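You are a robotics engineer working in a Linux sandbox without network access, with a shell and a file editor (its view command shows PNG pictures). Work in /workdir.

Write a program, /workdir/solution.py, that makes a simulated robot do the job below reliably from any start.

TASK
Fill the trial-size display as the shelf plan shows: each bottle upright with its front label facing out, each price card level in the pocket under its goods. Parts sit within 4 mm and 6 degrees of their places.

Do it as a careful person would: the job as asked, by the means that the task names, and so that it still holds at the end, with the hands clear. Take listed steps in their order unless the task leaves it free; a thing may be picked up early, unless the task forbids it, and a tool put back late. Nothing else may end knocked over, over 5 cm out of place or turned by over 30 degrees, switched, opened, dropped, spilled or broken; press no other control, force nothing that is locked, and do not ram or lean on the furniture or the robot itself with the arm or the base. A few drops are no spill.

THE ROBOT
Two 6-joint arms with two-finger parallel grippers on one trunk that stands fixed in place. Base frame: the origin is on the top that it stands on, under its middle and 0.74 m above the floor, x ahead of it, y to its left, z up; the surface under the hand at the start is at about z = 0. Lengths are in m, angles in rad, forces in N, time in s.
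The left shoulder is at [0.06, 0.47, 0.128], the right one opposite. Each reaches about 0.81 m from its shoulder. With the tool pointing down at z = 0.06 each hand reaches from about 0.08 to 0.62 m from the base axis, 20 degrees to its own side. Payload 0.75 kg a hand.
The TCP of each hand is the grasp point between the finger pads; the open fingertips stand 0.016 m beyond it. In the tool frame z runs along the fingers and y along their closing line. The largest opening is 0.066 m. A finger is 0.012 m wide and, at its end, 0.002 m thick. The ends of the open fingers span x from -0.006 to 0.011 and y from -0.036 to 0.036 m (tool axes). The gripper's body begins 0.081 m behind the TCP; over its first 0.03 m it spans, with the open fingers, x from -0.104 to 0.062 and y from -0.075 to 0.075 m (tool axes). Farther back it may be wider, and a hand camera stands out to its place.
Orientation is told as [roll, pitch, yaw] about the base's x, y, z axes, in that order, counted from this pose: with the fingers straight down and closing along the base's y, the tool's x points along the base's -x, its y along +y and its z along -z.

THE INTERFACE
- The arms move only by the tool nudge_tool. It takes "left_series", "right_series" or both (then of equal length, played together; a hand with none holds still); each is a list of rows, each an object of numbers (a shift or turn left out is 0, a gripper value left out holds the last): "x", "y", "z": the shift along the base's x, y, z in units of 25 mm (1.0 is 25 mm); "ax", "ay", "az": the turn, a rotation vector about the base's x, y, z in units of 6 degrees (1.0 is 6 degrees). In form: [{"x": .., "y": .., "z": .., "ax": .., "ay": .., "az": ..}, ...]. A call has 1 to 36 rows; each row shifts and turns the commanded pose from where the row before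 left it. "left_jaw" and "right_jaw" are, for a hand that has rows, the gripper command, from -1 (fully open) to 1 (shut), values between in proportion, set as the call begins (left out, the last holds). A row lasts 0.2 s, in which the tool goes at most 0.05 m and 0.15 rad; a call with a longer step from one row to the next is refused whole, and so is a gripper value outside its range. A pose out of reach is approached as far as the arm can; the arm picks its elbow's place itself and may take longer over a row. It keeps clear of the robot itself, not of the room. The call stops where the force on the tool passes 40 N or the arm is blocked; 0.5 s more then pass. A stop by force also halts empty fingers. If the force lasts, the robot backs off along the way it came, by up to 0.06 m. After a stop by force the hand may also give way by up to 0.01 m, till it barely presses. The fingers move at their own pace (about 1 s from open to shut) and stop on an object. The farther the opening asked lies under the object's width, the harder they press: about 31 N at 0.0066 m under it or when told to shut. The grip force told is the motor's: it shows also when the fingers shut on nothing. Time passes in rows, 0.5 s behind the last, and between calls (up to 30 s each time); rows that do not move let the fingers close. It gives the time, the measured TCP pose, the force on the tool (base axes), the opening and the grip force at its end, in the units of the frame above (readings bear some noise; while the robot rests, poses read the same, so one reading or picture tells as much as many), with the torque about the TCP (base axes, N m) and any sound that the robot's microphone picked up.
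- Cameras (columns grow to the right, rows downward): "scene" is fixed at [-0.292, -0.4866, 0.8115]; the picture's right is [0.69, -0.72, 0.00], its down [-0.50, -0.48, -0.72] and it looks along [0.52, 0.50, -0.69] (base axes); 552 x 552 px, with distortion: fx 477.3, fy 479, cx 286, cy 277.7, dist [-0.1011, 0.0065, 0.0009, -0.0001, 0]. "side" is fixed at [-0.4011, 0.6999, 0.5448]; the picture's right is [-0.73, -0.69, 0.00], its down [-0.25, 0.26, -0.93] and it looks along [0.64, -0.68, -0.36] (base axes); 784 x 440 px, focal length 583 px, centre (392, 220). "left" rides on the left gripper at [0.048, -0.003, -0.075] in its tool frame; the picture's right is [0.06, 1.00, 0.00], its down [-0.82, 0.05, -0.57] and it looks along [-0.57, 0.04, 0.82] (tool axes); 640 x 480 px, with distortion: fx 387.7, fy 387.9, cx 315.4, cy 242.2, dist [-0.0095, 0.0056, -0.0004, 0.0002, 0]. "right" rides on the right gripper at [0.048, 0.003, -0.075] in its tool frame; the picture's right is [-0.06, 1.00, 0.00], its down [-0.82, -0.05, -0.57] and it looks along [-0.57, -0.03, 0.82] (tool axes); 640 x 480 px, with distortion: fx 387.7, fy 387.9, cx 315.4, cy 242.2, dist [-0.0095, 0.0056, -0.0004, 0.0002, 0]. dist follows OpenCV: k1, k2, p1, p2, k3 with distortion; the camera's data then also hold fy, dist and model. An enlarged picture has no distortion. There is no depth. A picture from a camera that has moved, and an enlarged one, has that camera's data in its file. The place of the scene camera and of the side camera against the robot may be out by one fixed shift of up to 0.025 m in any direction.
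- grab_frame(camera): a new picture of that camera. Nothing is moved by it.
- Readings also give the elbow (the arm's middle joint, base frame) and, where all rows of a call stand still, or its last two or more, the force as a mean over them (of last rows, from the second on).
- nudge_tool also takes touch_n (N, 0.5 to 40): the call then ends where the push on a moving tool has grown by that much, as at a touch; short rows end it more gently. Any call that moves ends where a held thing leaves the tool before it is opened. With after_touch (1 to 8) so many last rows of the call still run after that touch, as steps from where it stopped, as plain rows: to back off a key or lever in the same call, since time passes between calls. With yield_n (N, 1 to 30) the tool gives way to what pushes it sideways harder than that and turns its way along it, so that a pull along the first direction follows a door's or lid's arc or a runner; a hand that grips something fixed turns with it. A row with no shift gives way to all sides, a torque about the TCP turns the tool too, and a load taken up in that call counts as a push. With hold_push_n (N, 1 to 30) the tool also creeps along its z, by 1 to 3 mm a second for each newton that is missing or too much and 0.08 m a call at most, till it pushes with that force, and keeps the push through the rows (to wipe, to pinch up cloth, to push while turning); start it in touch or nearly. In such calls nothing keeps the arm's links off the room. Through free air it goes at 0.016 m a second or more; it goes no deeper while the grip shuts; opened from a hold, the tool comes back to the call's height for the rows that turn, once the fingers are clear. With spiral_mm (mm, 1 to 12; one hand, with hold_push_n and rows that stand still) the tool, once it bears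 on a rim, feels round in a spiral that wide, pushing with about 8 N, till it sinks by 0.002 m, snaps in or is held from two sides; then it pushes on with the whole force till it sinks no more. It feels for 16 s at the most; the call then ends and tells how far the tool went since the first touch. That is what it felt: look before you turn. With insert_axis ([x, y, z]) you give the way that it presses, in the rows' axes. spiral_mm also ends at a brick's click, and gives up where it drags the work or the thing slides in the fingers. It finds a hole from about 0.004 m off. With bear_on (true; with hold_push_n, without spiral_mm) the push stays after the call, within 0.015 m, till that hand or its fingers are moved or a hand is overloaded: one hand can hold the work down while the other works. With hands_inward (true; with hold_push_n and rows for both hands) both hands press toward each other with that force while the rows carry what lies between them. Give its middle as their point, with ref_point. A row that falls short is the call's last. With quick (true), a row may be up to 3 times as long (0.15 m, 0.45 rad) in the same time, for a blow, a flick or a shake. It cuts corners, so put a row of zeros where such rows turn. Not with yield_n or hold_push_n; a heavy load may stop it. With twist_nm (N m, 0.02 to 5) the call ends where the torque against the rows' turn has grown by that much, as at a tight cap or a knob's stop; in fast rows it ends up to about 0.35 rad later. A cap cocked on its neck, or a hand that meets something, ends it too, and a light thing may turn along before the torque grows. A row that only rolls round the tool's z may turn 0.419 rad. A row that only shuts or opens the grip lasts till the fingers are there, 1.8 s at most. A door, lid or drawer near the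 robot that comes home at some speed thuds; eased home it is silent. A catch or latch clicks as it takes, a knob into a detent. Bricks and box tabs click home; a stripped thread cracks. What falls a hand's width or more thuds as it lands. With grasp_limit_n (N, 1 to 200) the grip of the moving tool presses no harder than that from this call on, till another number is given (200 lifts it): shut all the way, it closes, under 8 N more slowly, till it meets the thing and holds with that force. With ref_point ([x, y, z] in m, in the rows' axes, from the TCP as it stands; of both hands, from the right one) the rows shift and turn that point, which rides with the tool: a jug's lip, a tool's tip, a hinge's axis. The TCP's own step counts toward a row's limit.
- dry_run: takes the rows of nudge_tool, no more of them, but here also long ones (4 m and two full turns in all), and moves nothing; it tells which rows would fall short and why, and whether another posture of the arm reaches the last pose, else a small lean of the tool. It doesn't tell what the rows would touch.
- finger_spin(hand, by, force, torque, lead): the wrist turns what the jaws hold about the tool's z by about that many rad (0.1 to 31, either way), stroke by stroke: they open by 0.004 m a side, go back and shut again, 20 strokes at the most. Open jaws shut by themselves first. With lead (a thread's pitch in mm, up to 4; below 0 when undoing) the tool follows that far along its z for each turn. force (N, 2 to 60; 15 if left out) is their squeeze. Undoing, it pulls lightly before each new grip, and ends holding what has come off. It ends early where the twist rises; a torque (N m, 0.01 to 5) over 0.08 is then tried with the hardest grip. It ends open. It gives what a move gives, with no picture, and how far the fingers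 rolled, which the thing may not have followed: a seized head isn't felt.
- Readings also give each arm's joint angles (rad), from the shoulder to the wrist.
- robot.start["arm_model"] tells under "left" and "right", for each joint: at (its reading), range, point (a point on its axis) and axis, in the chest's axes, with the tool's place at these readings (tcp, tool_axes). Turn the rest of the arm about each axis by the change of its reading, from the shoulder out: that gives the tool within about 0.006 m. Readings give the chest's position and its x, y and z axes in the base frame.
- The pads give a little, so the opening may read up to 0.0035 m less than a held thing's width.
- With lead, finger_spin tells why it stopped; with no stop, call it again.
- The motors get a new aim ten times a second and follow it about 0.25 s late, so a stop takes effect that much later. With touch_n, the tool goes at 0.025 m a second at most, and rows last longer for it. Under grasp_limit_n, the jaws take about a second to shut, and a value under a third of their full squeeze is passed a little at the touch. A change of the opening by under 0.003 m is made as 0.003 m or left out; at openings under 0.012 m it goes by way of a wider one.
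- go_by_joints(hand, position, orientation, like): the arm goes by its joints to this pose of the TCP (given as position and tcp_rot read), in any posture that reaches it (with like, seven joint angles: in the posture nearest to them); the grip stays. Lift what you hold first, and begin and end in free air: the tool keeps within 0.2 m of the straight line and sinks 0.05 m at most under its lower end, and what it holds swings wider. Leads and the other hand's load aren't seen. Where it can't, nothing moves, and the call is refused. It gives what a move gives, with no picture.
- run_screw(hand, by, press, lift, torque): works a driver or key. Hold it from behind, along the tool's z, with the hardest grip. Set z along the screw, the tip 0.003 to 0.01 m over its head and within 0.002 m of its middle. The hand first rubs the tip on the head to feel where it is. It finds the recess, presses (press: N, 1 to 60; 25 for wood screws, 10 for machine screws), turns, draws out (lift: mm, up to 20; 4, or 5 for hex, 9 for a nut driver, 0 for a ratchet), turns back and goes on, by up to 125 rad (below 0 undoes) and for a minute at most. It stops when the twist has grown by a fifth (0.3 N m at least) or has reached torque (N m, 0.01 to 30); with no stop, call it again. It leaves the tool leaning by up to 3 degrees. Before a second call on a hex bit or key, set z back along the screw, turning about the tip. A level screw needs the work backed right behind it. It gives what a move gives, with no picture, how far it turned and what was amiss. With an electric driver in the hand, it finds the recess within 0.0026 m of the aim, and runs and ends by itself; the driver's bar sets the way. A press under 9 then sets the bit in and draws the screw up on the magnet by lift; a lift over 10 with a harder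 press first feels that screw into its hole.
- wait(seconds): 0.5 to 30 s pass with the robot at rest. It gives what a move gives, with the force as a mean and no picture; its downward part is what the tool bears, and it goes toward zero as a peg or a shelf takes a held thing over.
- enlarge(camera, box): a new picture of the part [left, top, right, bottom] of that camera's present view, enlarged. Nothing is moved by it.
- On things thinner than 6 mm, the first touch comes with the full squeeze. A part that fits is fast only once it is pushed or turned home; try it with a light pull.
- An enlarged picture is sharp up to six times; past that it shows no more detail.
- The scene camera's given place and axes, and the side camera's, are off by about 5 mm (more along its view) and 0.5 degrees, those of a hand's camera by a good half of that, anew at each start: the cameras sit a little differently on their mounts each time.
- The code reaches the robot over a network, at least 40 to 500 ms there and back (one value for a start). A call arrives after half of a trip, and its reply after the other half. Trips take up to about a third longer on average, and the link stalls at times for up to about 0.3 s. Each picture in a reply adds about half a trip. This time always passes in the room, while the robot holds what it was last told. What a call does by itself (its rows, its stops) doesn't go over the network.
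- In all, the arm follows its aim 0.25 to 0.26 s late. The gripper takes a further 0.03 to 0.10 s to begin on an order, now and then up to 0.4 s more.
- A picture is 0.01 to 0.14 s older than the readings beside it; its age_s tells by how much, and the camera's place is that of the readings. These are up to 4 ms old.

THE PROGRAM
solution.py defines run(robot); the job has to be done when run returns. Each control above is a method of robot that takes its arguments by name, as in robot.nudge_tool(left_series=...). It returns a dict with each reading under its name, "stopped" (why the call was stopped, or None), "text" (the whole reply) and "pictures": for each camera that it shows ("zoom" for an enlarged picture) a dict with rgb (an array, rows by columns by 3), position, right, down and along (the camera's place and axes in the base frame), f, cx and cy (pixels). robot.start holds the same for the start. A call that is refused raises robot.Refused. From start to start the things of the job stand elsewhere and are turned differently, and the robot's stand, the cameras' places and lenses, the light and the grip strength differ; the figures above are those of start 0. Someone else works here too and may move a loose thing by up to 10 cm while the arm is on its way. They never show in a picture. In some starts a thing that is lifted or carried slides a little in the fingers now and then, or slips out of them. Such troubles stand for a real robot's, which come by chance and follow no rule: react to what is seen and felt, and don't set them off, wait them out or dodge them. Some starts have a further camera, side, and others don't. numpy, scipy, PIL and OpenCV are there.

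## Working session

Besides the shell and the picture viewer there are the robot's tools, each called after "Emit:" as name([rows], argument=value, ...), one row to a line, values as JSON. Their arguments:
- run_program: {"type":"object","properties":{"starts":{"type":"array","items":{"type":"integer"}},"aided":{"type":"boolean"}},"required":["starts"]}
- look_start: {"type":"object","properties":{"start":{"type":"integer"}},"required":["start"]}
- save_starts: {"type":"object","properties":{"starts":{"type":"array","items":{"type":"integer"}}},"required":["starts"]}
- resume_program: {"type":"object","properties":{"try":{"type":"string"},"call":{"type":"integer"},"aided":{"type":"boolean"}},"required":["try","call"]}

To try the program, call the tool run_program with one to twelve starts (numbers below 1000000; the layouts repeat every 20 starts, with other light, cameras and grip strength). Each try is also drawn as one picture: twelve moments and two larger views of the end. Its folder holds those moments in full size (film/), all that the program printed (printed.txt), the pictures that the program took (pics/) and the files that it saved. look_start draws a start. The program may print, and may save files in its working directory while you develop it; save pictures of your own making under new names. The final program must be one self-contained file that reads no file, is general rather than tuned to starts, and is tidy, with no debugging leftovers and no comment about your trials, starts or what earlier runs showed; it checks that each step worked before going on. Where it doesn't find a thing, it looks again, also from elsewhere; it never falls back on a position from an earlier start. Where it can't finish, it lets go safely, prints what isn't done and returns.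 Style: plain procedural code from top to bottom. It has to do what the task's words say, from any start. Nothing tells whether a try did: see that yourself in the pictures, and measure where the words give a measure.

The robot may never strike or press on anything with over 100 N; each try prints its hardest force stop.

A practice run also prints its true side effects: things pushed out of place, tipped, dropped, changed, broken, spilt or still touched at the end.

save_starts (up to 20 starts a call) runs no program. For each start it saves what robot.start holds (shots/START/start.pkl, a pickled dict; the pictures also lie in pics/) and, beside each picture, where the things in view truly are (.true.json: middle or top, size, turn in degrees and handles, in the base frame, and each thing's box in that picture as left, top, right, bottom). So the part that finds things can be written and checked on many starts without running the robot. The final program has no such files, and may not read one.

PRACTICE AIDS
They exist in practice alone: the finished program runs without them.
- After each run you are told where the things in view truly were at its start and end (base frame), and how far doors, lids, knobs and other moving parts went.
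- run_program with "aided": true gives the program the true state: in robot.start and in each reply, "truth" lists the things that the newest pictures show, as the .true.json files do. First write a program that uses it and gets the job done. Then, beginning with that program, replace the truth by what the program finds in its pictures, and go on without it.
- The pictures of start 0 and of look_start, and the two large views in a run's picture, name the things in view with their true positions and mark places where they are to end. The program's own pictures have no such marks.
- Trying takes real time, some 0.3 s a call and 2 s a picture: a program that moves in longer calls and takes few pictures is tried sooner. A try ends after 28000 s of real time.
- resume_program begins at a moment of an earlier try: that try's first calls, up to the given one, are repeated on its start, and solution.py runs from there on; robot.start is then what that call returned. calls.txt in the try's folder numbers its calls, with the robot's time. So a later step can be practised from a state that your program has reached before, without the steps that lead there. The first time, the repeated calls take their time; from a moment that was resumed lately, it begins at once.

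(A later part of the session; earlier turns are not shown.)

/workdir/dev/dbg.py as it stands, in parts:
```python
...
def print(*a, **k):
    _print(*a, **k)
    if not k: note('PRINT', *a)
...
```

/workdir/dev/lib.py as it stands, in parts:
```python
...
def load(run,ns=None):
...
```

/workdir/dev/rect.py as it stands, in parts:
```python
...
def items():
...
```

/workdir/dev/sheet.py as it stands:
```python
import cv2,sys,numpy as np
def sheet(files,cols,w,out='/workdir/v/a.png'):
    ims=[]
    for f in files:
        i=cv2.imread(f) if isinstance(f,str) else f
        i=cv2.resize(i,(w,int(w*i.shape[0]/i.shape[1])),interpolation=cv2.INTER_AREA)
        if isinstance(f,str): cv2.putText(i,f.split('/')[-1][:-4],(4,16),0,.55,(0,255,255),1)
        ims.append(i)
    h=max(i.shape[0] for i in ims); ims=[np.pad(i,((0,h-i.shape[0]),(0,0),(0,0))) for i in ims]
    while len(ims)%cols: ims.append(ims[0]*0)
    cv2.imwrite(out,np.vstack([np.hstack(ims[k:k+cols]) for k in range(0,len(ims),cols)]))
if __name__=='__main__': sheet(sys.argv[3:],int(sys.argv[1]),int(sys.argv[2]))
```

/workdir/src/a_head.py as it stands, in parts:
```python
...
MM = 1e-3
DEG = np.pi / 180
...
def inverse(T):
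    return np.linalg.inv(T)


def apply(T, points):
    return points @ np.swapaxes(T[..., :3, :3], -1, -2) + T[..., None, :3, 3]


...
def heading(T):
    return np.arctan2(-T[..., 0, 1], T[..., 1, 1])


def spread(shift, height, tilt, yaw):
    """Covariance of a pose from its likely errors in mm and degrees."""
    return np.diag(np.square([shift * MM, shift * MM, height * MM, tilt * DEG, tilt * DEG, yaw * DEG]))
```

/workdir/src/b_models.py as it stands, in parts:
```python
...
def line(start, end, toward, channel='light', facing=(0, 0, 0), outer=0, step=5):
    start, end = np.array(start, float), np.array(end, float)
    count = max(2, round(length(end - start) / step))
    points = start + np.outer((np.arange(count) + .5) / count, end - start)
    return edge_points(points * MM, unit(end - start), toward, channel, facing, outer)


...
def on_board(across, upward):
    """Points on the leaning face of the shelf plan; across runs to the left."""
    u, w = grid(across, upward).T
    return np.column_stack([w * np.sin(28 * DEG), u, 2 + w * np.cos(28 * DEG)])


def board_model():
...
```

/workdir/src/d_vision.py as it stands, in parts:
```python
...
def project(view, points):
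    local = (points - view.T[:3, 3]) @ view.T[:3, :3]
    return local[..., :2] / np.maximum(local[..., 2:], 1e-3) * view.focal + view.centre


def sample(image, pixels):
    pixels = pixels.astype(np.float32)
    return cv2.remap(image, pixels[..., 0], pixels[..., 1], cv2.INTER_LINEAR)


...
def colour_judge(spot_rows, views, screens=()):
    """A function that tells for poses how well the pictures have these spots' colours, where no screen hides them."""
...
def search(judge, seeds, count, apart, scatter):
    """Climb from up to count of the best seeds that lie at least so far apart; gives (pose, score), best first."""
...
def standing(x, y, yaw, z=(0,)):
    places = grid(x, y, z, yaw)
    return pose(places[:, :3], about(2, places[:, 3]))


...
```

```bash
cd /workdir; cat dev/dbg.py dev/fault.py dev/lg.sh dev/lib.py dev/t1.py dev/ed.py; ls runs/022_start136 runs/022_start136/film
```

```text
# ======== development hooks
import pickle, sys, time, traceback
LOG = []
DBG = Record(truth={}, n=0, t0=time.process_time(), time=0, out=open('log.txt', 'w'), tag='')
np.set_printoptions(linewidth=200, suppress=True, precision=1)
U6 = np.array([1e3] * 3 + [57.3] * 3)
def note(*a): print('%.0f' % DBG.time, *a, file=DBG.out, flush=True)
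_print = print
def print(*a, **k):
    _print(*a, **k)
    if not k: note('PRINT', *a)
class Spy:
    def __init__(s, robot): s.robot, s.start = robot, robot.start; s.keep(robot.start)
    def keep(s, r):
        DBG.last = r; DBG.time = r.get('time', DBG.time); DBG.calls = getattr(DBG, 'calls', -1) + 1
        if r.get('pictures'): DBG.now = r.get('truth') or []
        for k in r:
            if 'sound' in k or 'heard' in k: note('SOUND', k, r[k])
        if r.get('stopped') or any('reach' in k for k in r): note('STOP call', DBG.calls, r.get('stopped'), [(k, r[k]) for k in r if 'reach' in k or 'force' in k])
    def __getattr__(s, name):
        def call(**k):
            r = getattr(s.robot, name)(**k); s.keep(r); return r
        return call
_take = take
def take(world, name, middle=None, radius=0):
    v = _take(world, name, middle, radius); DBG.n += 1; v.n = DBG.n; v.truth = DBG.now; DBG.world = world
    cv2.imwrite('im%03d.jpg' % DBG.n, v.rgb[..., ::-1], [1, 93, cv2.IMWRITE_JPEG_SAMPLING_FACTOR, 0x111111])
    LOG.append(dict(n=DBG.n, name=name, T=v.T, focal=v.focal, centre=v.centre, balls=v.balls, covariance=v.covariance, q=getattr(v, 'q', None), time=DBG.time,
                    free=np.packbits(v.free), truth=DBG.now, tag=DBG.tag, display=world.display.T, call=DBG.calls, view=v,
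                    arms={a.name: dict(q=a.q, gap=a.gap, errors=a.errors, mount=a.mount, held=a.held and a.held.name) for a in world.arms},
                    parts=[(p.sort, p.kind, p.T) for p in world.parts], fixtures=[f.T for f in world.fixtures]))
    flush(9)
    return v
def flush(keep):
    for d in LOG[:max(len(LOG) - keep, 0)]:
        if 'view' in d: v = d.pop('view'); d.update(T1=v.T, cov1=v.covariance)
_settle = settle
def settle(world, arm, T, *a):
    c = DBG.calls; m0 = offset(true_tool(arm, arm.q), T) * U6; _settle(world, arm, T, *a)
    note('      settle', DBG.calls - c, m0, offset(true_tool(arm, arm.q), T) * U6, DBG.last.get(arm.name + '_contact_force'))
_set_fingers = set_fingers
def set_fingers(world, arm, gap):
    _set_fingers(world, arm, gap); note('      fingers %.1f -> %.1f' % (gap * 1e3, arm.gap * 1e3), DBG.last[arm.name + '_gripper_force'])
_choose = choose
def choose(world):
    t = time.process_time(); c = _choose(world)
    if c:
        G = c.target @ c.grasp
        note('CARRY call', DBG.calls, c.part.name, c.arm.name, 'cost %.1f thick %.0f' % (c.cost, c.hold.thickness * 1e3), c.part.T[:3, 3] * 1e3, '->', c.target[:3, 3] * 1e3, 'az %.0f pitch %.0f' % (heading(G) / DEG, np.arctan2(-G[2, 0], -G[2, 2]) / DEG), 'cpu %.1f' % (time.process_time() - t))
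    else: note('NO CARRY')
    return c
_find_part = find_bottle
def find_bottle(world, part, views, near=None):
    t = time.process_time(); f = _find_part(world, part, views, near)
    note('  find', part.name, near is not None, describe(world, part, f, views), 'cpu %.1f' % (time.process_time() - t)); return f
def tell(what, world, part, f, views, expected):
    if not hasattr(f, 'T'): return note(what, 'nothing')
    note(what, getattr(part, 'name', 'slot'), describe(world, part, f, views), 'moved', offset(f.T, expected) * U6, 'sd', np.sqrt(np.diag(f.covariance)) * U6, ' '.join('%s%d/%d' % (v.name[:2], b, a) for v, (a, b) in zip(views, f.support)))
_refit = refit
def refit(world, part, views, *a):
    f = _refit(world, part, views, *a); DBG.fits = getattr(DBG, 'fits', []) + [(f, views)] if DBG.tag else []
    if sys._getframe(1).f_code.co_name == 'check': DBG.cs.append('%s %.2f/%.1f' % (part.kind[:2], f.score, miss(part, f)))
    if getattr(DBG, 'all', 0): tell('   inspect', world, part, f, views, part.T)
    return f
_locate = locate
def locate(world, part, views):
    f = _locate(world, part, views); tell('   locate', world, part, f, views, part.T); return f
_measure_held = measure_held
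def measure_held(world, carry):
    DBG.fits = []; T = carry.part.T; DBG.tag = carry.part.name + ' held'
    try: _measure_held(world, carry)
    finally:
        DBG.tag = ''
        if DBG.fits: f, views = max(DBG.fits, key=lambda e: e[0].score); tell('   held%d' % len(DBG.fits), world, carry.part, f, views, T); note('      to go', offset(f.T, carry.target) * U6)
def describe(world, part, f, views):
    if not hasattr(f, 'T'): return 'nothing'
    s = 'im%d-%d score %.2f q %.2f col %.2f front %.1f at %s %.0f tilt %.0f' % (views[0].n, views[-1].n, f.score, quality(f), colour_score(f, f.views, box_set(solids(world, part))), f.front, f.T[:3, 3] * 1e3, heading(f.T) / DEG, np.arccos(min(f.T[2, 2], 1)) / DEG)
    if not hasattr(DBG, 'y0'):
        ys = [t['centre'][1] - dy for d in LOG[:12] for t in d['truth'] for k, dy in (('disinfectant price', .138), ('bathroom cleaner price', .046), ('floor cleaner price', -.046), ('toilet cleaner price', -.138)) if k in t['name']]
        if ys: DBG.y0 = np.median(ys)
    ts = [t for v in views for t in v.truth if getattr(part, 'kind', 'trial') in t['name'] and part.sort in t['name']]
    if ts and hasattr(DBG, 'y0'):
        F = world.display.T @ pose((-.3534, -DBG.y0, -.001)); mid = (inverse(F) @ f.T @ pose(part.model.middle[0]))
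        t = min(ts, key=lambda t: length(mid[:3, 3] - t['centre']))
        s += ' | err %s yaw %.0f truetilt %d' % ((mid[:3, 3] - t['centre']) * 1e3, (heading(mid) / DEG - t['yaw'] - 90 + 180) % 360 - 180, t['tilt'])
    return s
_survey = survey
def survey(world):
    vs = _survey(world); note('survey', [(v.name, bool(v.sure)) for v in vs], world.display.T[:2, 3] * 1e3, '%.1f' % (heading(world.display.T) / DEG), [a.errors[:9] * 1e3 for a in world.arms]); return vs
def final(world):
    ts = {(t['name'], tuple(t['centre'])): t for n in world.cameras for t in take(world, n).truth if 'trial' in t['name']}.values()
    for p in world.places:
        t = min([t for t in ts if p.kind in t['name'] and p.sort in t['name']], key=lambda t: abs(t['centre'][0] - (.2808, .3973, .3293)[p.row]), default=None)
        y = (inverse(world.display.T) @ p.T)[1, 3]
        note('FINAL', p.kind, p.row, 'tries', p.tries, 'miss %.2f' % (miss(p.part, p) if p.part else 99), t and (np.array(t['centre'])[:2] - [(.2808, .3973, .3293)[p.row], y + DBG.y0]) * 1e3, t and (t['centre'][2], t['yaw'] + 90, t['tilt']))
def attempt(step, *a):
    try: step(*a)
    except Exception as e:
        print('%s: %s' % (step.__name__, str(e)[:110]))
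        if not isinstance(e, Trouble): traceback.print_exc(file=sys.stdout)
        return False
    return True
_check = check
def check(world, parts, views, tolerance):
    DBG.cs = []; _check(world, parts, views, tolerance); note('  watch', ' '.join(DBG.cs))
_inspect = inspect
def inspect(world):
    note('INSPECT'); DBG.all = True
    try: _inspect(world)
    finally: DBG.all = False
_find_again = find_again
def find_again(world, part, views):
    note('  AGAIN', part.name); a, DBG.all = getattr(DBG, 'all', 0), False
    try: _find_again(world, part, views)
    finally: DBG.all = a
_run = run
def run(robot):
    try: _run(Spy(robot))
    except Exception: traceback.print_exc(file=sys.stdout)
    try: final(DBG.world)
    except Exception: traceback.print_exc(file=sys.stdout)
    flush(0); pickle.dump(LOG, open('log.pkl', 'wb')); print('mem', __import__('resource').getrusage(0).ru_maxrss // 1024, 'cpu %.0f' % (time.process_time() - DBG.t0), 'pics', DBG.n, 'calls', DBG.calls, 'time', DBG.time)


# ======== fault injection
FR = np.random.default_rng(int(time.time() * 1e3) % 100000 + __import__('os').getpid())
FAULT = Record(topple=list(FR.permutation(list(BOTTLES))[:2]), moves=2)
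_pick = pick
def pick(world, carry):
    _pick(world, carry)
    part, arm = carry.part, carry.arm
    if not is_card(part) and part.kind in FAULT.topple and not is_lying(carry.origin) and carry.origin[2, 3] < .02:
        foot = part.T[:3, 3]; tool = true_tool(arm, arm.q); best = None
        for az in FR.permutation(24) * 15 * DEG:
            d = np.array([np.cos(az), np.sin(az), 0])
            room = room_around(np.c_[(foot * [1, 1, 0] + .045 * UP) + np.outer([.05, .09, .13], d), [0] * 3][None], obstacles(world, part), ROBOT_BALLS)[0]
            top = tool[:3, 3]
            T = pose(top - .012 * UP, turn(np.cross(UP, d) * 24 * DEG) @ tool[:3, :3])
            q = readings_for(arm, T)
            if room > .04 and play(q) > .05 and clearance(world, arm, q[None])[0] > .004: best = T; break
        if best is not None:
            FAULT.topple.remove(part.kind); note('FAULT topple', part.name, az / DEG)
            glide(world, arm, best); arm.held = None; set_fingers(world, arm, OPEN); world.robot.wait(seconds=2); arm.held = part
            raise Trouble('toppled')
_choose2 = choose
def choose(world):
    c = _choose2(world)
    if c and FAULT.moves and not is_card(c.part) and not is_lying(c.part.T) and c.part.T[2, 3] < .02 and not c.part.failures and FR.random() < .4:
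        T = c.part.T
        for _ in range(30):
            az, r = FR.uniform(0, 6.28), FR.uniform(.03, .1); N = pose((r * np.cos(az), r * np.sin(az), 0)) @ T @ pose(axes=about(2, FR.uniform(-.5, .5)))
            if room_around(moved_balls(N[None], balls_at([(0, 0, 66)], 0)), obstacles(world, c.part), ROBOT_BALLS)[0] < .05: continue
            c.part.T = N; d = plan(world, c.part, c.place)
            if np.isfinite(d.cost): FAULT.moves -= 1; note('FAULT move', c.part.name, (N - T)[:2, 3] * 1e3); return d
        c.part.T = T
    return c
#!/bin/sh
# lg.sh run from to [width]
awk -v a=$2 -v b=$3 '$1>=a && $1<=b' /workdir/runs/$1/log.txt | grep -v "${SKIP:-settle\|  find\|fingers}" | sed 's/ sd \[[^]]*\]//; s/cleaner //; s/  */ /g; s/\[ /[/g; s/truetilt/tt/; s/ (the readings.*//; s/; the commanded.*//' | cut -c1-${4:-215}
import glob,pickle,sys
for _f in sorted(glob.glob('/workdir/src/?_*.py')): exec(compile(open(_f).read(),_f,'exec'))
np.set_printoptions(linewidth=200,suppress=True,precision=2)
from sheet import sheet
def kind_of(name): return [k for k in BOTTLES if k in name][0]
def truth_pose(t):
    return pose(np.array(t['centre'])-[0,0,t['size'][2]/2],about(2,(t['yaw']+90)*DEG))
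def old_views(run):
    out=[]
    for d in pickle.load(open(run+'/log.pkl','rb')):
        if 'im' in d:
            v=make_view(dict(list(d['pictures'].values())[0],rgb=cv2.imread(f"{run}/im{d['im']:03d}.png")[...,::-1])); v.d=d; v.n=d['im']; v.name=d['cam']; v.T0=v.T.copy(); out.append(v)
    return out
def draw(v,things,others=None,k=2,box=None,gamma=.7):
    im=cv2.resize((255*(v.rgb[...,::-1]/255.)**gamma).astype(np.uint8),None,fx=k,fy=k,interpolation=cv2.INTER_CUBIC); U=[]
    for t in things:
        e=edges_in_sight(t,v,things if others is None else others)
        if not len(e): continue
        f=candidates(v,e,.7*MM); ok=(f.clear*np.exp(-.5*(f.places/f.widths)**2)).max(1); U.append(f.pixels)
        for u,o in zip(f.pixels,ok): cv2.circle(im,tuple(int(a) for a in ((u+.5)*k-.5)*16),20,(0,255,0) if o>.4 else (0,0,255),-1,cv2.LINE_AA,4)
    if box and U:
        U=np.vstack(U)*k; c=(U.min(0)+U.max(0))/2; r=max((U.max(0)-U.min(0)).max()/2*1.15,60)
        im=cv2.getRectSubPix(im,(int(2*r),int(2*r)),tuple(map(float,c)))
    return im
PAL=np.array([(160,60,220),(0,140,230),(140,130,0),(0,0,0),(255,255,255),(0,255,255),(110,90,80),(0,160,0),(40,70,120),(0,0,220)],np.uint8)
def classes(v):
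    m=colour_maps(v)[0].copy(); m[4]*=1.2; m[6]*=.8; m[8]*=.9; im=PAL[m.argmax(0)]; im[m.max(0)<.25]=(170,170,170); return im
D=display_model()
def load(run,ns=None):
    V={}
    for d in pickle.load(open(f'/workdir/runs/{run}/log.pkl','rb')):
        if ns is not None and d['n'] not in ns: continue
        rgb=cv2.imread(f"/workdir/runs/{run}/im{d['n']:03d}.jpg")[...,::-1]; T=d['T']
        v=make_view(dict(rgb=rgb,f=d['focal'][0],fy=d['focal'][1],cx=d['centre'][0],cy=d['centre'][1],position=T[:3,3],right=T[:3,0],down=T[:3,1],along=T[:3,2]))
        v.arms={h:Record(name=h,fix=pose(),side=1 if h=="left" else -1,**a) for h,a in d['arms'].items()}
        for k in ('n','name','balls','covariance','q','truth','tag','display','time','call','parts'): setattr(v,k,d[k])
        if v.name in v.arms: mask_fingers(v,v.arms[v.name])
        else: v.free=np.unpackbits(d['free'])[:v.free.size].reshape(v.free.shape)
        V[v.n]=v
    return V
def rectify(v,T,u,w,k=8):
    "u: y range (left to right as seen from the front), w: z range, plane x=0 of T"
    ys=np.arange(u[0],u[1],np.sign(u[1]-u[0])/k); zs=np.arange(w[1],w[0],-1/k); P=np.stack(np.broadcast_arrays(0,ys[None],zs[:,None]),-1)*MM
    im=sample(v.rgb,project(v,apply(T,P.reshape(-1,3))).reshape(len(zs),len(ys),2))[...,::-1]; im=(255*(im/255.)**.7).astype(np.uint8).copy()
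    for i,y in enumerate(ys):
        if abs(y-round(y/5)*5)<.5/k: cv2.line(im,(i,0),(i,8),(0,0,255)); round(y)%10 or cv2.putText(im,str(round(y)),(i-10,20),0,.4,(0,0,255))
    for i,z in enumerate(zs):
        if abs(z-round(z/5)*5)<.5/k: cv2.line(im,(0,i),(8,i),(0,0,255)); cv2.putText(im,str(round(z)),(10,i+4),0,.4,(0,0,255))
    return im
def frame(v,y0): return v.display@pose((-.3534,-y0,0))
def true_of(v,name,y0,near=None):
    ts=[t for t in v.truth if name in t['name']]
    Ts=[frame(v,y0)@truth_pose(t) for t in ts]
    return min(Ts,key=lambda T:0 if near is None else length(T[:3,3]-near)) if Ts else None
def reg(v,others=()):
    d=Record(model=D,T=v.display); fit([d],[v],[(v,v.T,spread(3,3,.6,.6))],[3,2,1.3,.8,.5],list(others)); return d
MODELS={(s,k):(bottle_model if s=='bottle' else card_model)(BOTTLES[k]) for s in ('bottle','card') for k in BOTTLES}
def world_at(run,n=None,time=None):
    L=pickle.load(open(f'/workdir/runs/{run}/log.pkl','rb'))
    d=[d for d in L if (d['n']==n if n else d['time']<=time)][-1]
    w=Record(display=Record(model=D,T=d['display']),places=[],d=d)
    w.parts=[Record(name=k+' '+s,sort=s,kind=k,T=T,model=MODELS[s,k],failures=[]) for s,k,T in d['parts']]
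    w.fixtures=[w.display]
    if len(d['fixtures'])==3:
        w.board,w.rail=Record(model=board_model(),T=d['fixtures'][1]),Record(model=rail_model(),T=d['fixtures'][2]); w.fixtures+=[w.board,w.rail]
    w.no_go=[Record(T=d['display'],model=Record(boxes=np.array(NO_GO)*MM))]
    w.arms=[Record(name=h,side=1 if h=='left' else -1,fix=pose(),sightings=[],**a) for h,a in d['arms'].items()]
    for a in w.arms:
        if a.held:
            t=true_tool(a,a.q); a.held=min([p for p in w.parts if p.name==a.held],key=lambda p:length(p.T[:2,3]-t[:2,3])); a.grip=inverse(t)@a.held.T
    for kind,y in zip(['floor cleaner','disinfectant','toilet cleaner','bathroom cleaner'],(135,45,-45,-135)):
        for row,(sort,x,z) in enumerate(ROWS): w.places.append(Record(sort=sort,kind=kind,row=row,T=w.display.T@pose(np.array([x,y,z])*MM),part=None,tries=0))
    ys=[T[1,3] for s,k,T in [d for d in L if len(d['parts'])>=8][0]['parts']]; w.span=min(ys),max(ys)
    w.cameras={n:Record(arm=None) for n in ('left','right','scene','side')}
    return w
from lib import *
import sys
ims=[]
for run,n,kind in [a.split(':') for a in sys.argv[1:]]:
    n=int(n); v=load(run,[n])[n]; L=pickle.load(open(f'/workdir/runs/{run}/log.pkl','rb')); v.T=L[n-1]['T1']; w=world_at(run,n=n)
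    ps=[p for p in w.parts if kind in p.name.replace(' ','_')]
    p=min(ps,key=lambda p:length(project(v,middle_of(p))-np.array(v.rgb.shape[1::-1])/2)) if v.name not in v.arms else min(ps,key=lambda p:length(middle_of(p)-v.T[:3,3]))
    im=draw(v,[p],solids(w),k=1)
    for b in v.balls:
        d=(b[:3]-v.T[:3,3])@v.T[:3,2]
        if d>.05:
            u=project(v,b[:3])
            if abs(u).max()<5000: cv2.circle(im,tuple(int(a) for a in u),int(b[3]*v.focal[0]/d),(255,200,0),1)
    im=cv2.resize(im,(int(im.shape[1]*400/im.shape[0]),400)); c=im.shape[1]//2; im=cv2.getRectSubPix(im,(480,400),(c,200)); cv2.putText(im,f'{run[-3:]} {n} {v.name}',(5,20),0,.6,(0,255,255),2); ims.append(im)
while len(ims)%3: ims.append(0*ims[0])
cv2.imwrite('/workdir/v/a.png',cv2.vconcat([cv2.hconcat(ims[k:k+3]) for k in range(0,len(ims),3)]))
def sub(f,a,b):
    f='/workdir/src/'+f; s=open(f).read(); assert s.count(a)>=1,(f,a); open(f,'w').write(s.replace(a,b,1))
def cut(f,a,b,new):
    "replace from a up to (not including) b; b None: to the end"
    f='/workdir/src/'+f; s=open(f).read(); i=s.index(a); j=len(s) if b is None else s.index(b,i+1); open(f,'w').write(s[:i]+new+s[j:])
runs/022_start136:
calls.txt
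film
film.png
im001.jpg
im002.jpg
im003.jpg
im004.jpg
im005.jpg
im006.jpg
im007.jpg
im008.jpg
im009.jpg
im010.jpg
im011.jpg
im012.jpg
im013.jpg
im014.jpg
im015.jpg
im016.jpg
im017.jpg
im018.jpg
im019.jpg
im020.jpg
im021.jpg
im022.jpg
im023.jpg
im024.jpg
im025.jpg
im026.jpg
im027.jpg
im028.jpg
im029.jpg
im030.jpg
im031.jpg
im032.jpg
im033.jpg
im034.jpg
im035.jpg
im036.jpg
im037.jpg
im038.jpg
im039.jpg
im040.jpg
im041.jpg
im042.jpg
im043.jpg
im044.jpg
im045.jpg
im046.jpg
im047.jpg
im048.jpg
im049.jpg
im050.jpg
im051.jpg
im052.jpg
im053.jpg
im054.jpg
im055.jpg
im056.jpg
im057.jpg
im058.jpg
im059.jpg
im060.jpg
im061.jpg
im062.jpg
im063.jpg
im064.jpg
im065.jpg
im066.jpg
im067.jpg
im068.jpg
im069.jpg
im070.jpg
im071.jpg
im072.jpg
im073.jpg
im074.jpg
im075.jpg
im076.jpg
im077.jpg
im078.jpg
im079.jpg
im080.jpg
im081.jpg
im082.jpg
im083.jpg
im084.jpg
im085.jpg
im086.jpg
im087.jpg
im088.jpg
im089.jpg
im090.jpg
im091.jpg
im092.jpg
im093.jpg
im094.jpg
im095.jpg
im096.jpg
im097.jpg
im098.jpg
im099.jpg
im100.jpg
im101.jpg
im102.jpg
im103.jpg
im104.jpg
im105.jpg
im106.jpg
im107.jpg
im108.jpg
im109.jpg
im110.jpg
im111.jpg
im112.jpg
im113.jpg
im114.jpg
im115.jpg
im116.jpg
im117.jpg
im118.jpg
im119.jpg
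im120.jpg
im121.jpg
im122.jpg
im123.jpg
im124.jpg
im125.jpg
im126.jpg
im127.jpg
im128.jpg
im129.jpg
im130.jpg
im131.jpg
im132.jpg
im133.jpg
im134.jpg
im135.jpg
im136.jpg
im137.jpg
im138.jpg
im139.jpg
im140.jpg
im141.jpg
im142.jpg
im143.jpg
im144.jpg
im145.jpg
im146.jpg
im147.jpg
im148.jpg
im149.jpg
im150.jpg
im151.jpg
im152.jpg
im153.jpg
im154.jpg
im155.jpg
im156.jpg
im157.jpg
im158.jpg
im159.jpg
im160.jpg
im161.jpg
im162.jpg
im163.jpg
im164.jpg
im165.jpg
im166.jpg
im167.jpg
im168.jpg
im169.jpg
im170.jpg
im171.jpg
im172.jpg
im173.jpg
im174.jpg
im175.jpg
im176.jpg
im177.jpg
im178.jpg
im179.jpg
im180.jpg
im181.jpg
im182.jpg
im183.jpg
im184.jpg
im185.jpg
im186.jpg
im187.jpg
im188.jpg
im189.jpg
im190.jpg
im191.jpg
im192.jpg
im193.jpg
im194.jpg
im195.jpg
im196.jpg
im197.jpg
im198.jpg
im199.jpg
im200.jpg
im201.jpg
im202.jpg
im203.jpg
im204.jpg
im205.jpg
im206.jpg
im207.jpg
im208.jpg
im209.jpg
im210.jpg
im211.jpg
im212.jpg
im213.jpg
im214.jpg
im215.jpg
im216.jpg
im217.jpg
im218.jpg
im219.jpg
im220.jpg
im221.jpg
im222.jpg
im223.jpg
im224.jpg
im225.jpg
im226.jpg
im227.jpg
im228.jpg
im229.jpg
im230.jpg
im231.jpg
im232.jpg
im233.jpg
im234.jpg
im235.jpg
im236.jpg
im237.jpg
im238.jpg
im239.jpg
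im240.jpg
im241.jpg
im242.jpg
im243.jpg
im244.jpg
im245.jpg
im246.jpg
im247.jpg
im248.jpg
im249.jpg
im250.jpg
im251.jpg
im252.jpg
im253.jpg
im254.jpg
im255.jpg
im256.jpg
im257.jpg
im258.jpg
im259.jpg
im260.jpg
im261.jpg
im262.jpg
im263.jpg
im264.jpg
im265.jpg
im266.jpg
im267.jpg
im268.jpg
im269.jpg
im270.jpg
im271.jpg
im272.jpg
im273.jpg
im274.jpg
im275.jpg
im276.jpg
im277.jpg
im278.jpg
im279.jpg
im280.jpg
im281.jpg
im282.jpg
im283.jpg
im284.jpg
im285.jpg
im286.jpg
im287.jpg
im288.jpg
im289.jpg
im290.jpg
im291.jpg
im292.jpg
im293.jpg
im294.jpg
im295.jpg
im296.jpg
im297.jpg
im298.jpg
im299.jpg
im300.jpg
im301.jpg
im302.jpg
im303.jpg
im304.jpg
im305.jpg
im306.jpg
im307.jpg
im308.jpg
im309.jpg
im310.jpg
im311.jpg
im312.jpg
im313.jpg
im314.jpg
im315.jpg
im316.jpg
im317.jpg
im318.jpg
im319.jpg
im320.jpg
im321.jpg
im322.jpg
im323.jpg
im324.jpg
im325.jpg
im326.jpg
im327.jpg
im328.jpg
im329.jpg
im330.jpg
im331.jpg
im332.jpg
im333.jpg
im334.jpg
im335.jpg
im336.jpg
im337.jpg
im338.jpg
im339.jpg
im340.jpg
im341.jpg
im342.jpg
im343.jpg
im344.jpg
im345.jpg
im346.jpg
im347.jpg
im348.jpg
im349.jpg
im350.jpg
im351.jpg
im352.jpg
im353.jpg
im354.jpg
im355.jpg
im356.jpg
im357.jpg
im358.jpg
im359.jpg
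im360.jpg
im361.jpg
im362.jpg
im363.jpg
im364.jpg
im365.jpg
im366.jpg
im367.jpg
im368.jpg
im369.jpg
im370.jpg
im371.jpg
im372.jpg
im373.jpg
im374.jpg
im375.jpg
im376.jpg
im377.jpg
im378.jpg
im379.jpg
im380.jpg
im381.jpg
im382.jpg
im383.jpg
im384.jpg
im385.jpg
im386.jpg
im387.jpg
im388.jpg
im389.jpg
im390.jpg
im391.jpg
im392.jpg
im393.jpg
im394.jpg
im395.jpg
im396.jpg
im397.jpg
im398.jpg
im399.jpg
im400.jpg
im401.jpg
log.pkl
log.txt
pics
printed.txt
solution.py

runs/022_start136/film:
00_0s.png
01_34s.png
02_114s.png
03_225s.png
04_377s.png
05_519s.png
06_711s.png
07_978s.png
08_1275s.png
09_1569s.png
10_1833s.png
11_1952s.png
```

Emit:
look_start(start=136)

```text
time: 0.0
left_position: [0.3003, 0.4699, 0.3246]
left_tcp_rot: [0.002, 0.012, 0.002]
left_contact_force: [0.0, -0.5, -0.4]
left_ft_torque: [-0.01, 0.02, -0.02]
left_finger_gap: 0.0661
left_gripper_force: 0.2
left_joint angles: [0.002, -0.333, 0.0, 1.588, -0.002, 1.901, 0.003]
left_elbow: [0.0178, 0.47, 0.431]
right_position: [0.2837, -0.3901, 0.3424]
right_tcp_rot: [-0.005, 0.009, 0.0]
right_contact_force: [-0.1, -0.4, -0.7]
right_ft_torque: [0.01, 0.0, 0.03]
right_finger_gap: 0.0661
right_gripper_force: 0.1
right_joint angles: [0.344, -0.325, 0.0, 1.517, -0.002, 1.96, 0.342]
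right_elbow: [0.0231, -0.4829, 0.4311]
chest position: [0.0001, 0.0002, 0.1279]
chest axes: [[1.0, 0.0004, 0.0], [-0.0004, 1.0, 0.0], [0.0, 0.0, 1.0]]
head pan, tilt: [-0.106, 0.995]
pictures: runs/023_start136/pics/000_scene.png, runs/023_start136/pics/000_right.png, runs/023_start136/pics/000_left.png, runs/023_start136/pics/000_side.png
```

View /workdir/runs/023_start136/pics/000_scene.png

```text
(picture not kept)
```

```bash
cd /workdir; dev/lg.sh 022_start136 0 130 230
```

```text
45 survey [('scene', True), ('right', True), ('left', True), ('side', True), ('left', True), ('left', True), ('right', True), ('right', True)] [366.5 -28.2] 0.2 [array([-23.9, 7.2, 0.2, 82.1, 18. , 53.4, 13.2, -13.4, -0.3]), array
```

```bash
cd /workdir; SKIP="settle\|fingers" dev/lg.sh 022_start136 0 130 230 | head -70; cat > dev/b1.py <<'E'
from lib import *
import glob,os
for r in sorted(glob.glob('/workdir/runs/0*_start*/log.pkl')):
    try:
        L=pickle.load(open(r,'rb')); d=[d for d in L if len(d.get('fixtures',[]))==3][0]
    except Exception as e: continue
    f=d['fixtures']; print(r.split('/')[-2], 'disp',f[0][:2,3]*1e3,'board',(inverse(f[0])@f[1])[:2,3]*1e3,'%.1f'%(heading(f[1])/DEG),'rail',(inverse(f[0])@f[2])[:2,3]*1e3, sorted({d['name'] for d in L}))
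E
cd dev; python3 b1.py
```

```text
45 survey [('scene', True), ('right', True), ('left', True), ('side', True), ('left', True), ('left', True), ('right', True), ('right', True)] [366.5 -28.2] 0.2 [array([-23.9, 7.2, 0.2, 82.1, 18. , 53.4, 13.2, -13.4, -0.3]), array
45 find floor bottle False im1-8 score 0.89 q 0.54 col 0.59 front 1.3 at [140.7 -262.5 -0. ] 50 tilt 0 | err [-0.6 -0.6 0.8] yaw 1 tt 0 cpu 2.9
45 find floor bottle False im1-8 score 0.85 q 0.53 col 0.54 front 1.0 at [392.4 236.9 -0.1] 165 tilt 0 | err [-0.2 -0. 0.8] yaw -0 tt 0 cpu 1.9
45 find toilet bottle False im1-8 score 0.73 q 0.43 col 0.38 front 1.0 at [382.7 -286.6 -0. ] -45 tilt 0 | err [-0.7 -0.9 1. ] yaw 0 tt 0 cpu 3.4
45 find toilet bottle False im1-8 score 0.66 q 0.41 col 0.33 front 0.7 at [307.1 223.1 -0.6] 122 tilt 0 | err [-0.1 0.6 0.4] yaw -1 tt 0 cpu 3.3
45 find bathroom bottle False im1-8 score 0.81 q 0.55 col 0.45 front 2.1 at [270.4 -314.8 -0. ] 135 tilt 0 | err [0. -1.3 0.9] yaw 0 tt 0 cpu 2.8
45 find bathroom bottle False im1-8 score 0.67 q 0.50 col 0.36 front 0.6 at [514.7 273.8 0.1] -45 tilt 0 | err [0.2 1.3 1.1] yaw 1 tt 0 cpu 3.8
45 find disinfectant bottle False im1-8 score 0.86 q 0.74 col 0.58 front 1.1 at [120.4 152.3 -0.5] 131 tilt 0 | err [-1. 0.1 0.4] yaw -1 tt 0 cpu 1.6
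45 find disinfectant bottle False im1-8 score 0.21 q 0.30 col 0.02 front 0.0 at [60.2 581.1 22.7] 174 tilt 86 | err [-125.2 436.4 -38.1] yaw 42 tt 0 cpu 12.2
93 find disinfectant bottle False im1-10 score 0.21 q 0.30 col 0.02 front 0.0 at [60.2 581. 22.7] 174 tilt 86 | err [-125.2 436. -38. ] yaw 42 tt 0 cpu 12.9
011_start20 disp [343.29 -24.9 ] board [163.22  -3.94] 0.1 rail [-154.56   -3.99] ['left', 'right', 'scene', 'side']
011_start25 disp [361.44 137.75] board [123.    -8.17] 10.2 rail [-145.24    0.31] ['left', 'right', 'scene', 'side']
011_start27 disp [346.63  77.38] board [148.16   7.33] -4.3 rail [-152.72    1.1 ] ['left', 'right', 'scene', 'side']
011_start37 disp [348.18 182.59] board [111.52  11.82] -9.6 rail [-154.47  -10.47] ['left', 'right', 'scene', 'side']
012_start32 disp [346.44  90.58] board [147.45  15.22] -3.5 rail [-148.27   -2.22] ['left', 'right', 'scene', 'side']
012_start39 disp [352.5   77.89] board [143.86 -17.41] 5.9 rail [-155.68   -2.45] ['left', 'right', 'scene', 'side']
012_start40 disp [344.03 -25.3 ] board [162.92  -2.4 ] 0.2 rail [-147.8    -1.81] ['left', 'right', 'scene', 'side']
013_start1 disp [344.89 -24.32] board [152.66 -13.  ] 0.9 rail [-153.7     0.76] ['left', 'right', 'scene', 'side']
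013_start5 disp [356.65 135.04] board [123.9   -7.79] 10.7 rail [-154.74    0.25] ['left', 'right', 'scene', 'side']
015_start102 disp [365.54  20.72] board [141.96  -7.02] 3.4 rail [-155.64    4.78] ['left', 'right', 'scene', 'side']
015_start103 disp [344.97  82.65] board [120.2   4.9] 0.4 rail [-155.52   -3.37] ['left', 'right', 'scene', 'side']
015_start105 disp [357.  135.5] board [123.13  -9.27] 11.0 rail [-153.54   -3.5 ] ['left', 'right', 'scene', 'side']
015_start107 disp [342.41  74.66] board [147.91   6.17] -4.7 rail [-148.81   -2.54] ['left', 'right', 'scene', 'side']
015_start117 disp [340.81 165.66] board [111.28  14.17] -6.1 rail [-156.18   -2.46] ['left', 'right', 'scene', 'side']
019_start100 disp [348.02 -23.88] board [163.58  -2.25] -0.1 rail [-154.66   -5.19] ['left', 'right', 'scene', 'side']
019_start103 disp [344.92  82.59] board [120.3    4.67] 0.5 rail [-155.12    1.75] ['left', 'right', 'scene', 'side']
019_start105 disp [357.38 135.47] board [123.24  -8.34] 10.7 rail [-152.64   -3.08] ['left', 'right', 'scene', 'side']
019_start112 disp [352.13  87.27] board [146.87  15.13] -4.2 rail [-154.94   -2.36] ['left', 'right', 'scene', 'side']
019_start117 disp [341.37 170.83] board [110.37  13.45] -5.5 rail [-155.63   -3.78] ['left', 'right', 'scene', 'side']
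019_start119 disp [351.06  73.94] board [143.35 -16.47] 4.7 rail [-156.16   -2.79] ['left', 'right', 'scene', 'side']
021_start121 disp [340.01 -25.99] board [153.5  -11.66] 0.3 rail [-155.03   -2.36] ['left', 'right', 'scene', 'side']
021_start124 disp [359.35 -25.49] board [117.11  -3.6 ] 2.7 rail [-148.02    0.24] ['left', 'right', 'scene', 'side']
021_start126 disp [349.4  -17.37] board [149.47  -2.54] 4.4 rail [-151.51   -1.23] ['left', 'right', 'scene', 'side']
021_start128 disp [352.96  76.91] board [128.16  -5.88] 1.1 rail [-154.55   -0.4 ] ['left', 'right', 'scene', 'side']
021_start129 disp [353.26  80.3 ] board [111.32  13.75] -6.9 rail [-153.49   -0.27] ['left', 'right', 'scene', 'side']
021_start130 disp [364.38  74.46] board [102.42  -8.57] -1.2 rail [-148.08   -3.5 ] ['left', 'right', 'scene', 'side']
021_start131 disp [360.9   91.01] board [117.27   0.39] -0.3 rail [-148.27   -0.92] ['left', 'right', 'scene', 'side']
021_start133 disp [363.77  88.91] board [154.9   -1.26] -0.1 rail [-148.28   -4.27] ['left', 'right', 'scene', 'side']
022_start134 disp [332.1   84.06] board [97.08 -5.09] 3.6 rail [-148.89    1.34] ['left', 'right', 'scene', 'side']
022_start135 disp [353.64  77.01] board [135.37   7.69] 1.3 rail [-150.84   -0.26] ['left', 'right', 'scene', 'side']
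022_start136 disp [366.49 -28.15] board [ 110.16 -105.44] 4.7 rail [-149.7     2.89] ['left', 'right', 'scene', 'side']
022_start138 disp [352.66  76.06] board [114.92 -13.14] 2.6 rail [-151.48   -1.44] ['left', 'right', 'scene', 'side']
022_start142 disp [362.26  20.8 ] board [141.03  -7.39] 3.7 rail [-147.29    3.4 ] ['left', 'right', 'scene', 'side']
022_start147 disp [344.18  72.75] board [147.59   5.83] -4.7 rail [-149.47   -0.59] ['left', 'right', 'scene', 'side']
```

```bash
cd /workdir/dev; cat > b2.py <<'E'
from lib import *
run=sys.argv[1]
L=pickle.load(open(f'/workdir/runs/{run}/log.pkl','rb')); V=load(run,range(1,9))
for n,v in V.items(): v.T=L[n-1]['T1']
views=list(V.values()); m=board_model()
seeds = standing(np.arange(.3, .65, .015), np.arange(-.4, .45, .015), np.arange(-30, 31, 3) * DEG)
F=search(colour_judge(m.spots, views), seeds, 5, .05, spread(10, 0, 0, 3))
for T,s in F: print(T[:2,3]*1e3,heading(T)/DEG,s)
T=min([T for T,s in F],key=lambda T:abs(T[1,3]-L[9]['display'][1,3]))
ims=[]
for v in views:
    u=np.arange(260,-260,-1.); w=np.arange(300,-20,-1.)
    P=on_board(u,w).reshape(len(u),len(w),3).transpose(1,0,2)*MM
    im=sample(v.rgb,project(v,apply(T,P.reshape(-1,3))).reshape(len(w),len(u),2))[...,::-1]; im=(255*(im/255.)**.7).astype(np.uint8).copy()
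    for y in range(-250,251,50): cv2.line(im,(260-y,0),(260-y,8),(0,0,255))
    for z in range(0,300,50): cv2.line(im,(0,300-z),(8,300-z),(0,0,255))
    cv2.putText(im,f'{v.n} {v.name}',(15,25),0,.6,(0,255,255),2); ims.append(im)
ims.append(0*ims[0])
cv2.imwrite('/workdir/v/a.png',cv2.vconcat([cv2.hconcat(ims[k:k+3]) for k in range(0,9,3)]))
E
python3 b2.py 022_start136
```

```text
[468.08 -36.71] 5.0248524952486395 0.272721367366118
[ 476.39 -134.24] 4.72516995175928 0.21836383606682475
[365.96 -32.23] -3.3250232279115477 0.06781751079629479
[359.93  45.61] 0.618172122171844 0.046462909520751536
[ 363.02 -100.16] -3.4639081252997217 0.045431638637735465
```

View /workdir/v/a.png

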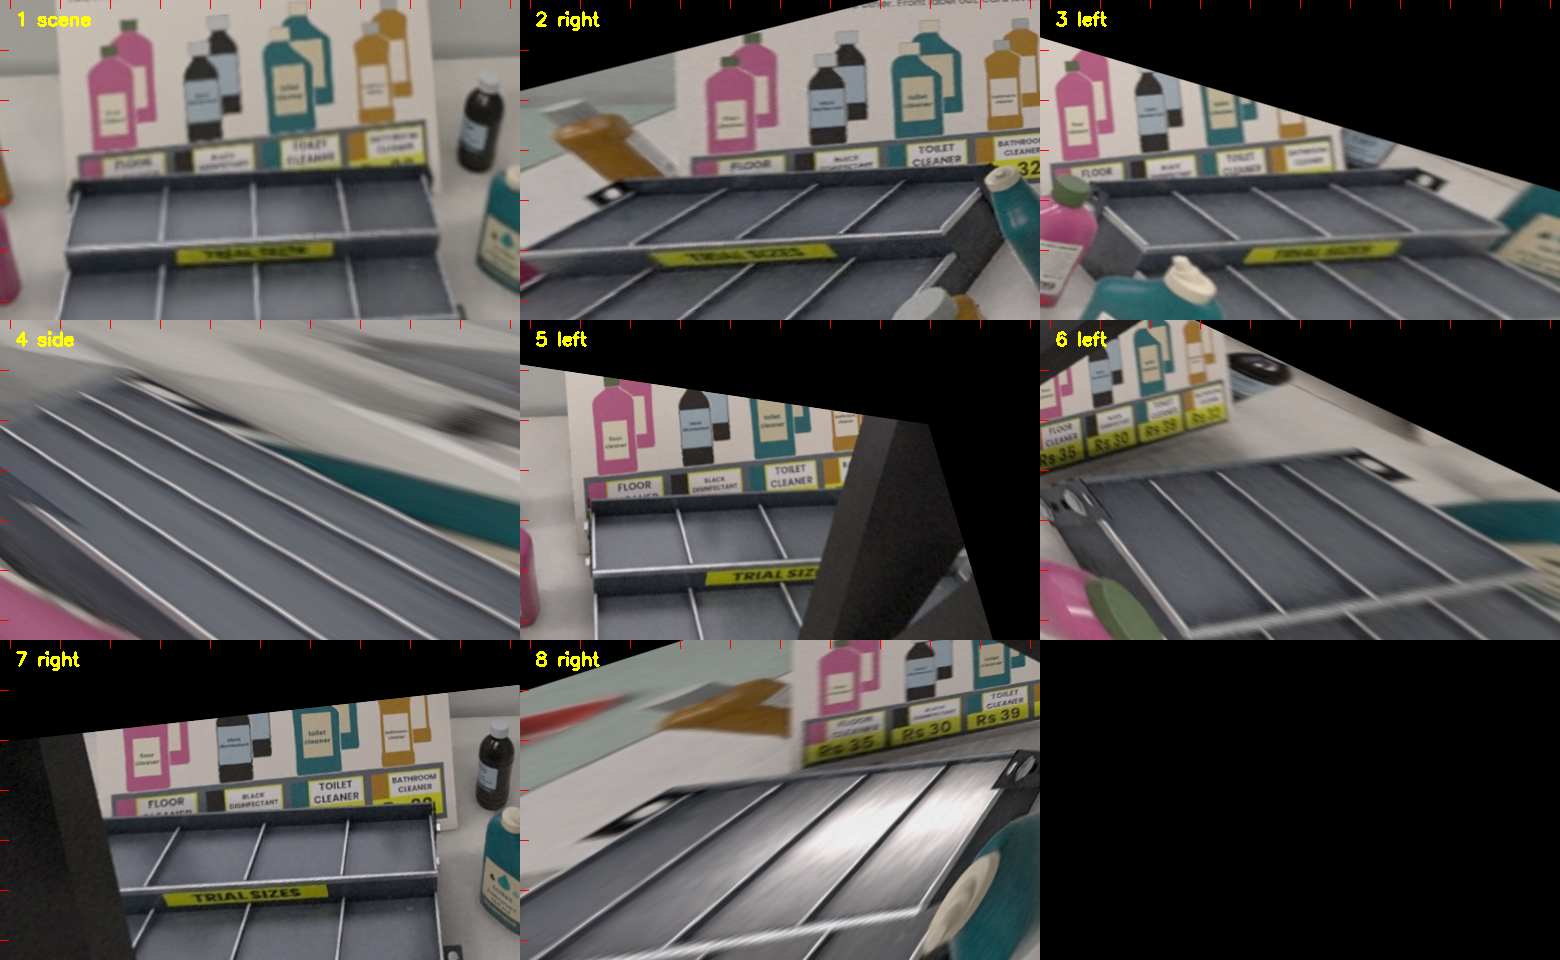

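```bash
cd /workdir/dev; sed -i 's/^T=min.*/T=F[0][0]/' b2.py; python3 b2.py 022_start136
```

```text
[468.08 -36.71] 5.0248524952486395 0.272721367366118
[ 476.39 -134.24] 4.72516995175928 0.21836383606682475
[365.96 -32.23] -3.3250232279115477 0.06781751079629479
[359.93  45.61] 0.618172122171844 0.046462909520751536
[ 363.02 -100.16] -3.4639081252997217 0.045431638637735465
```

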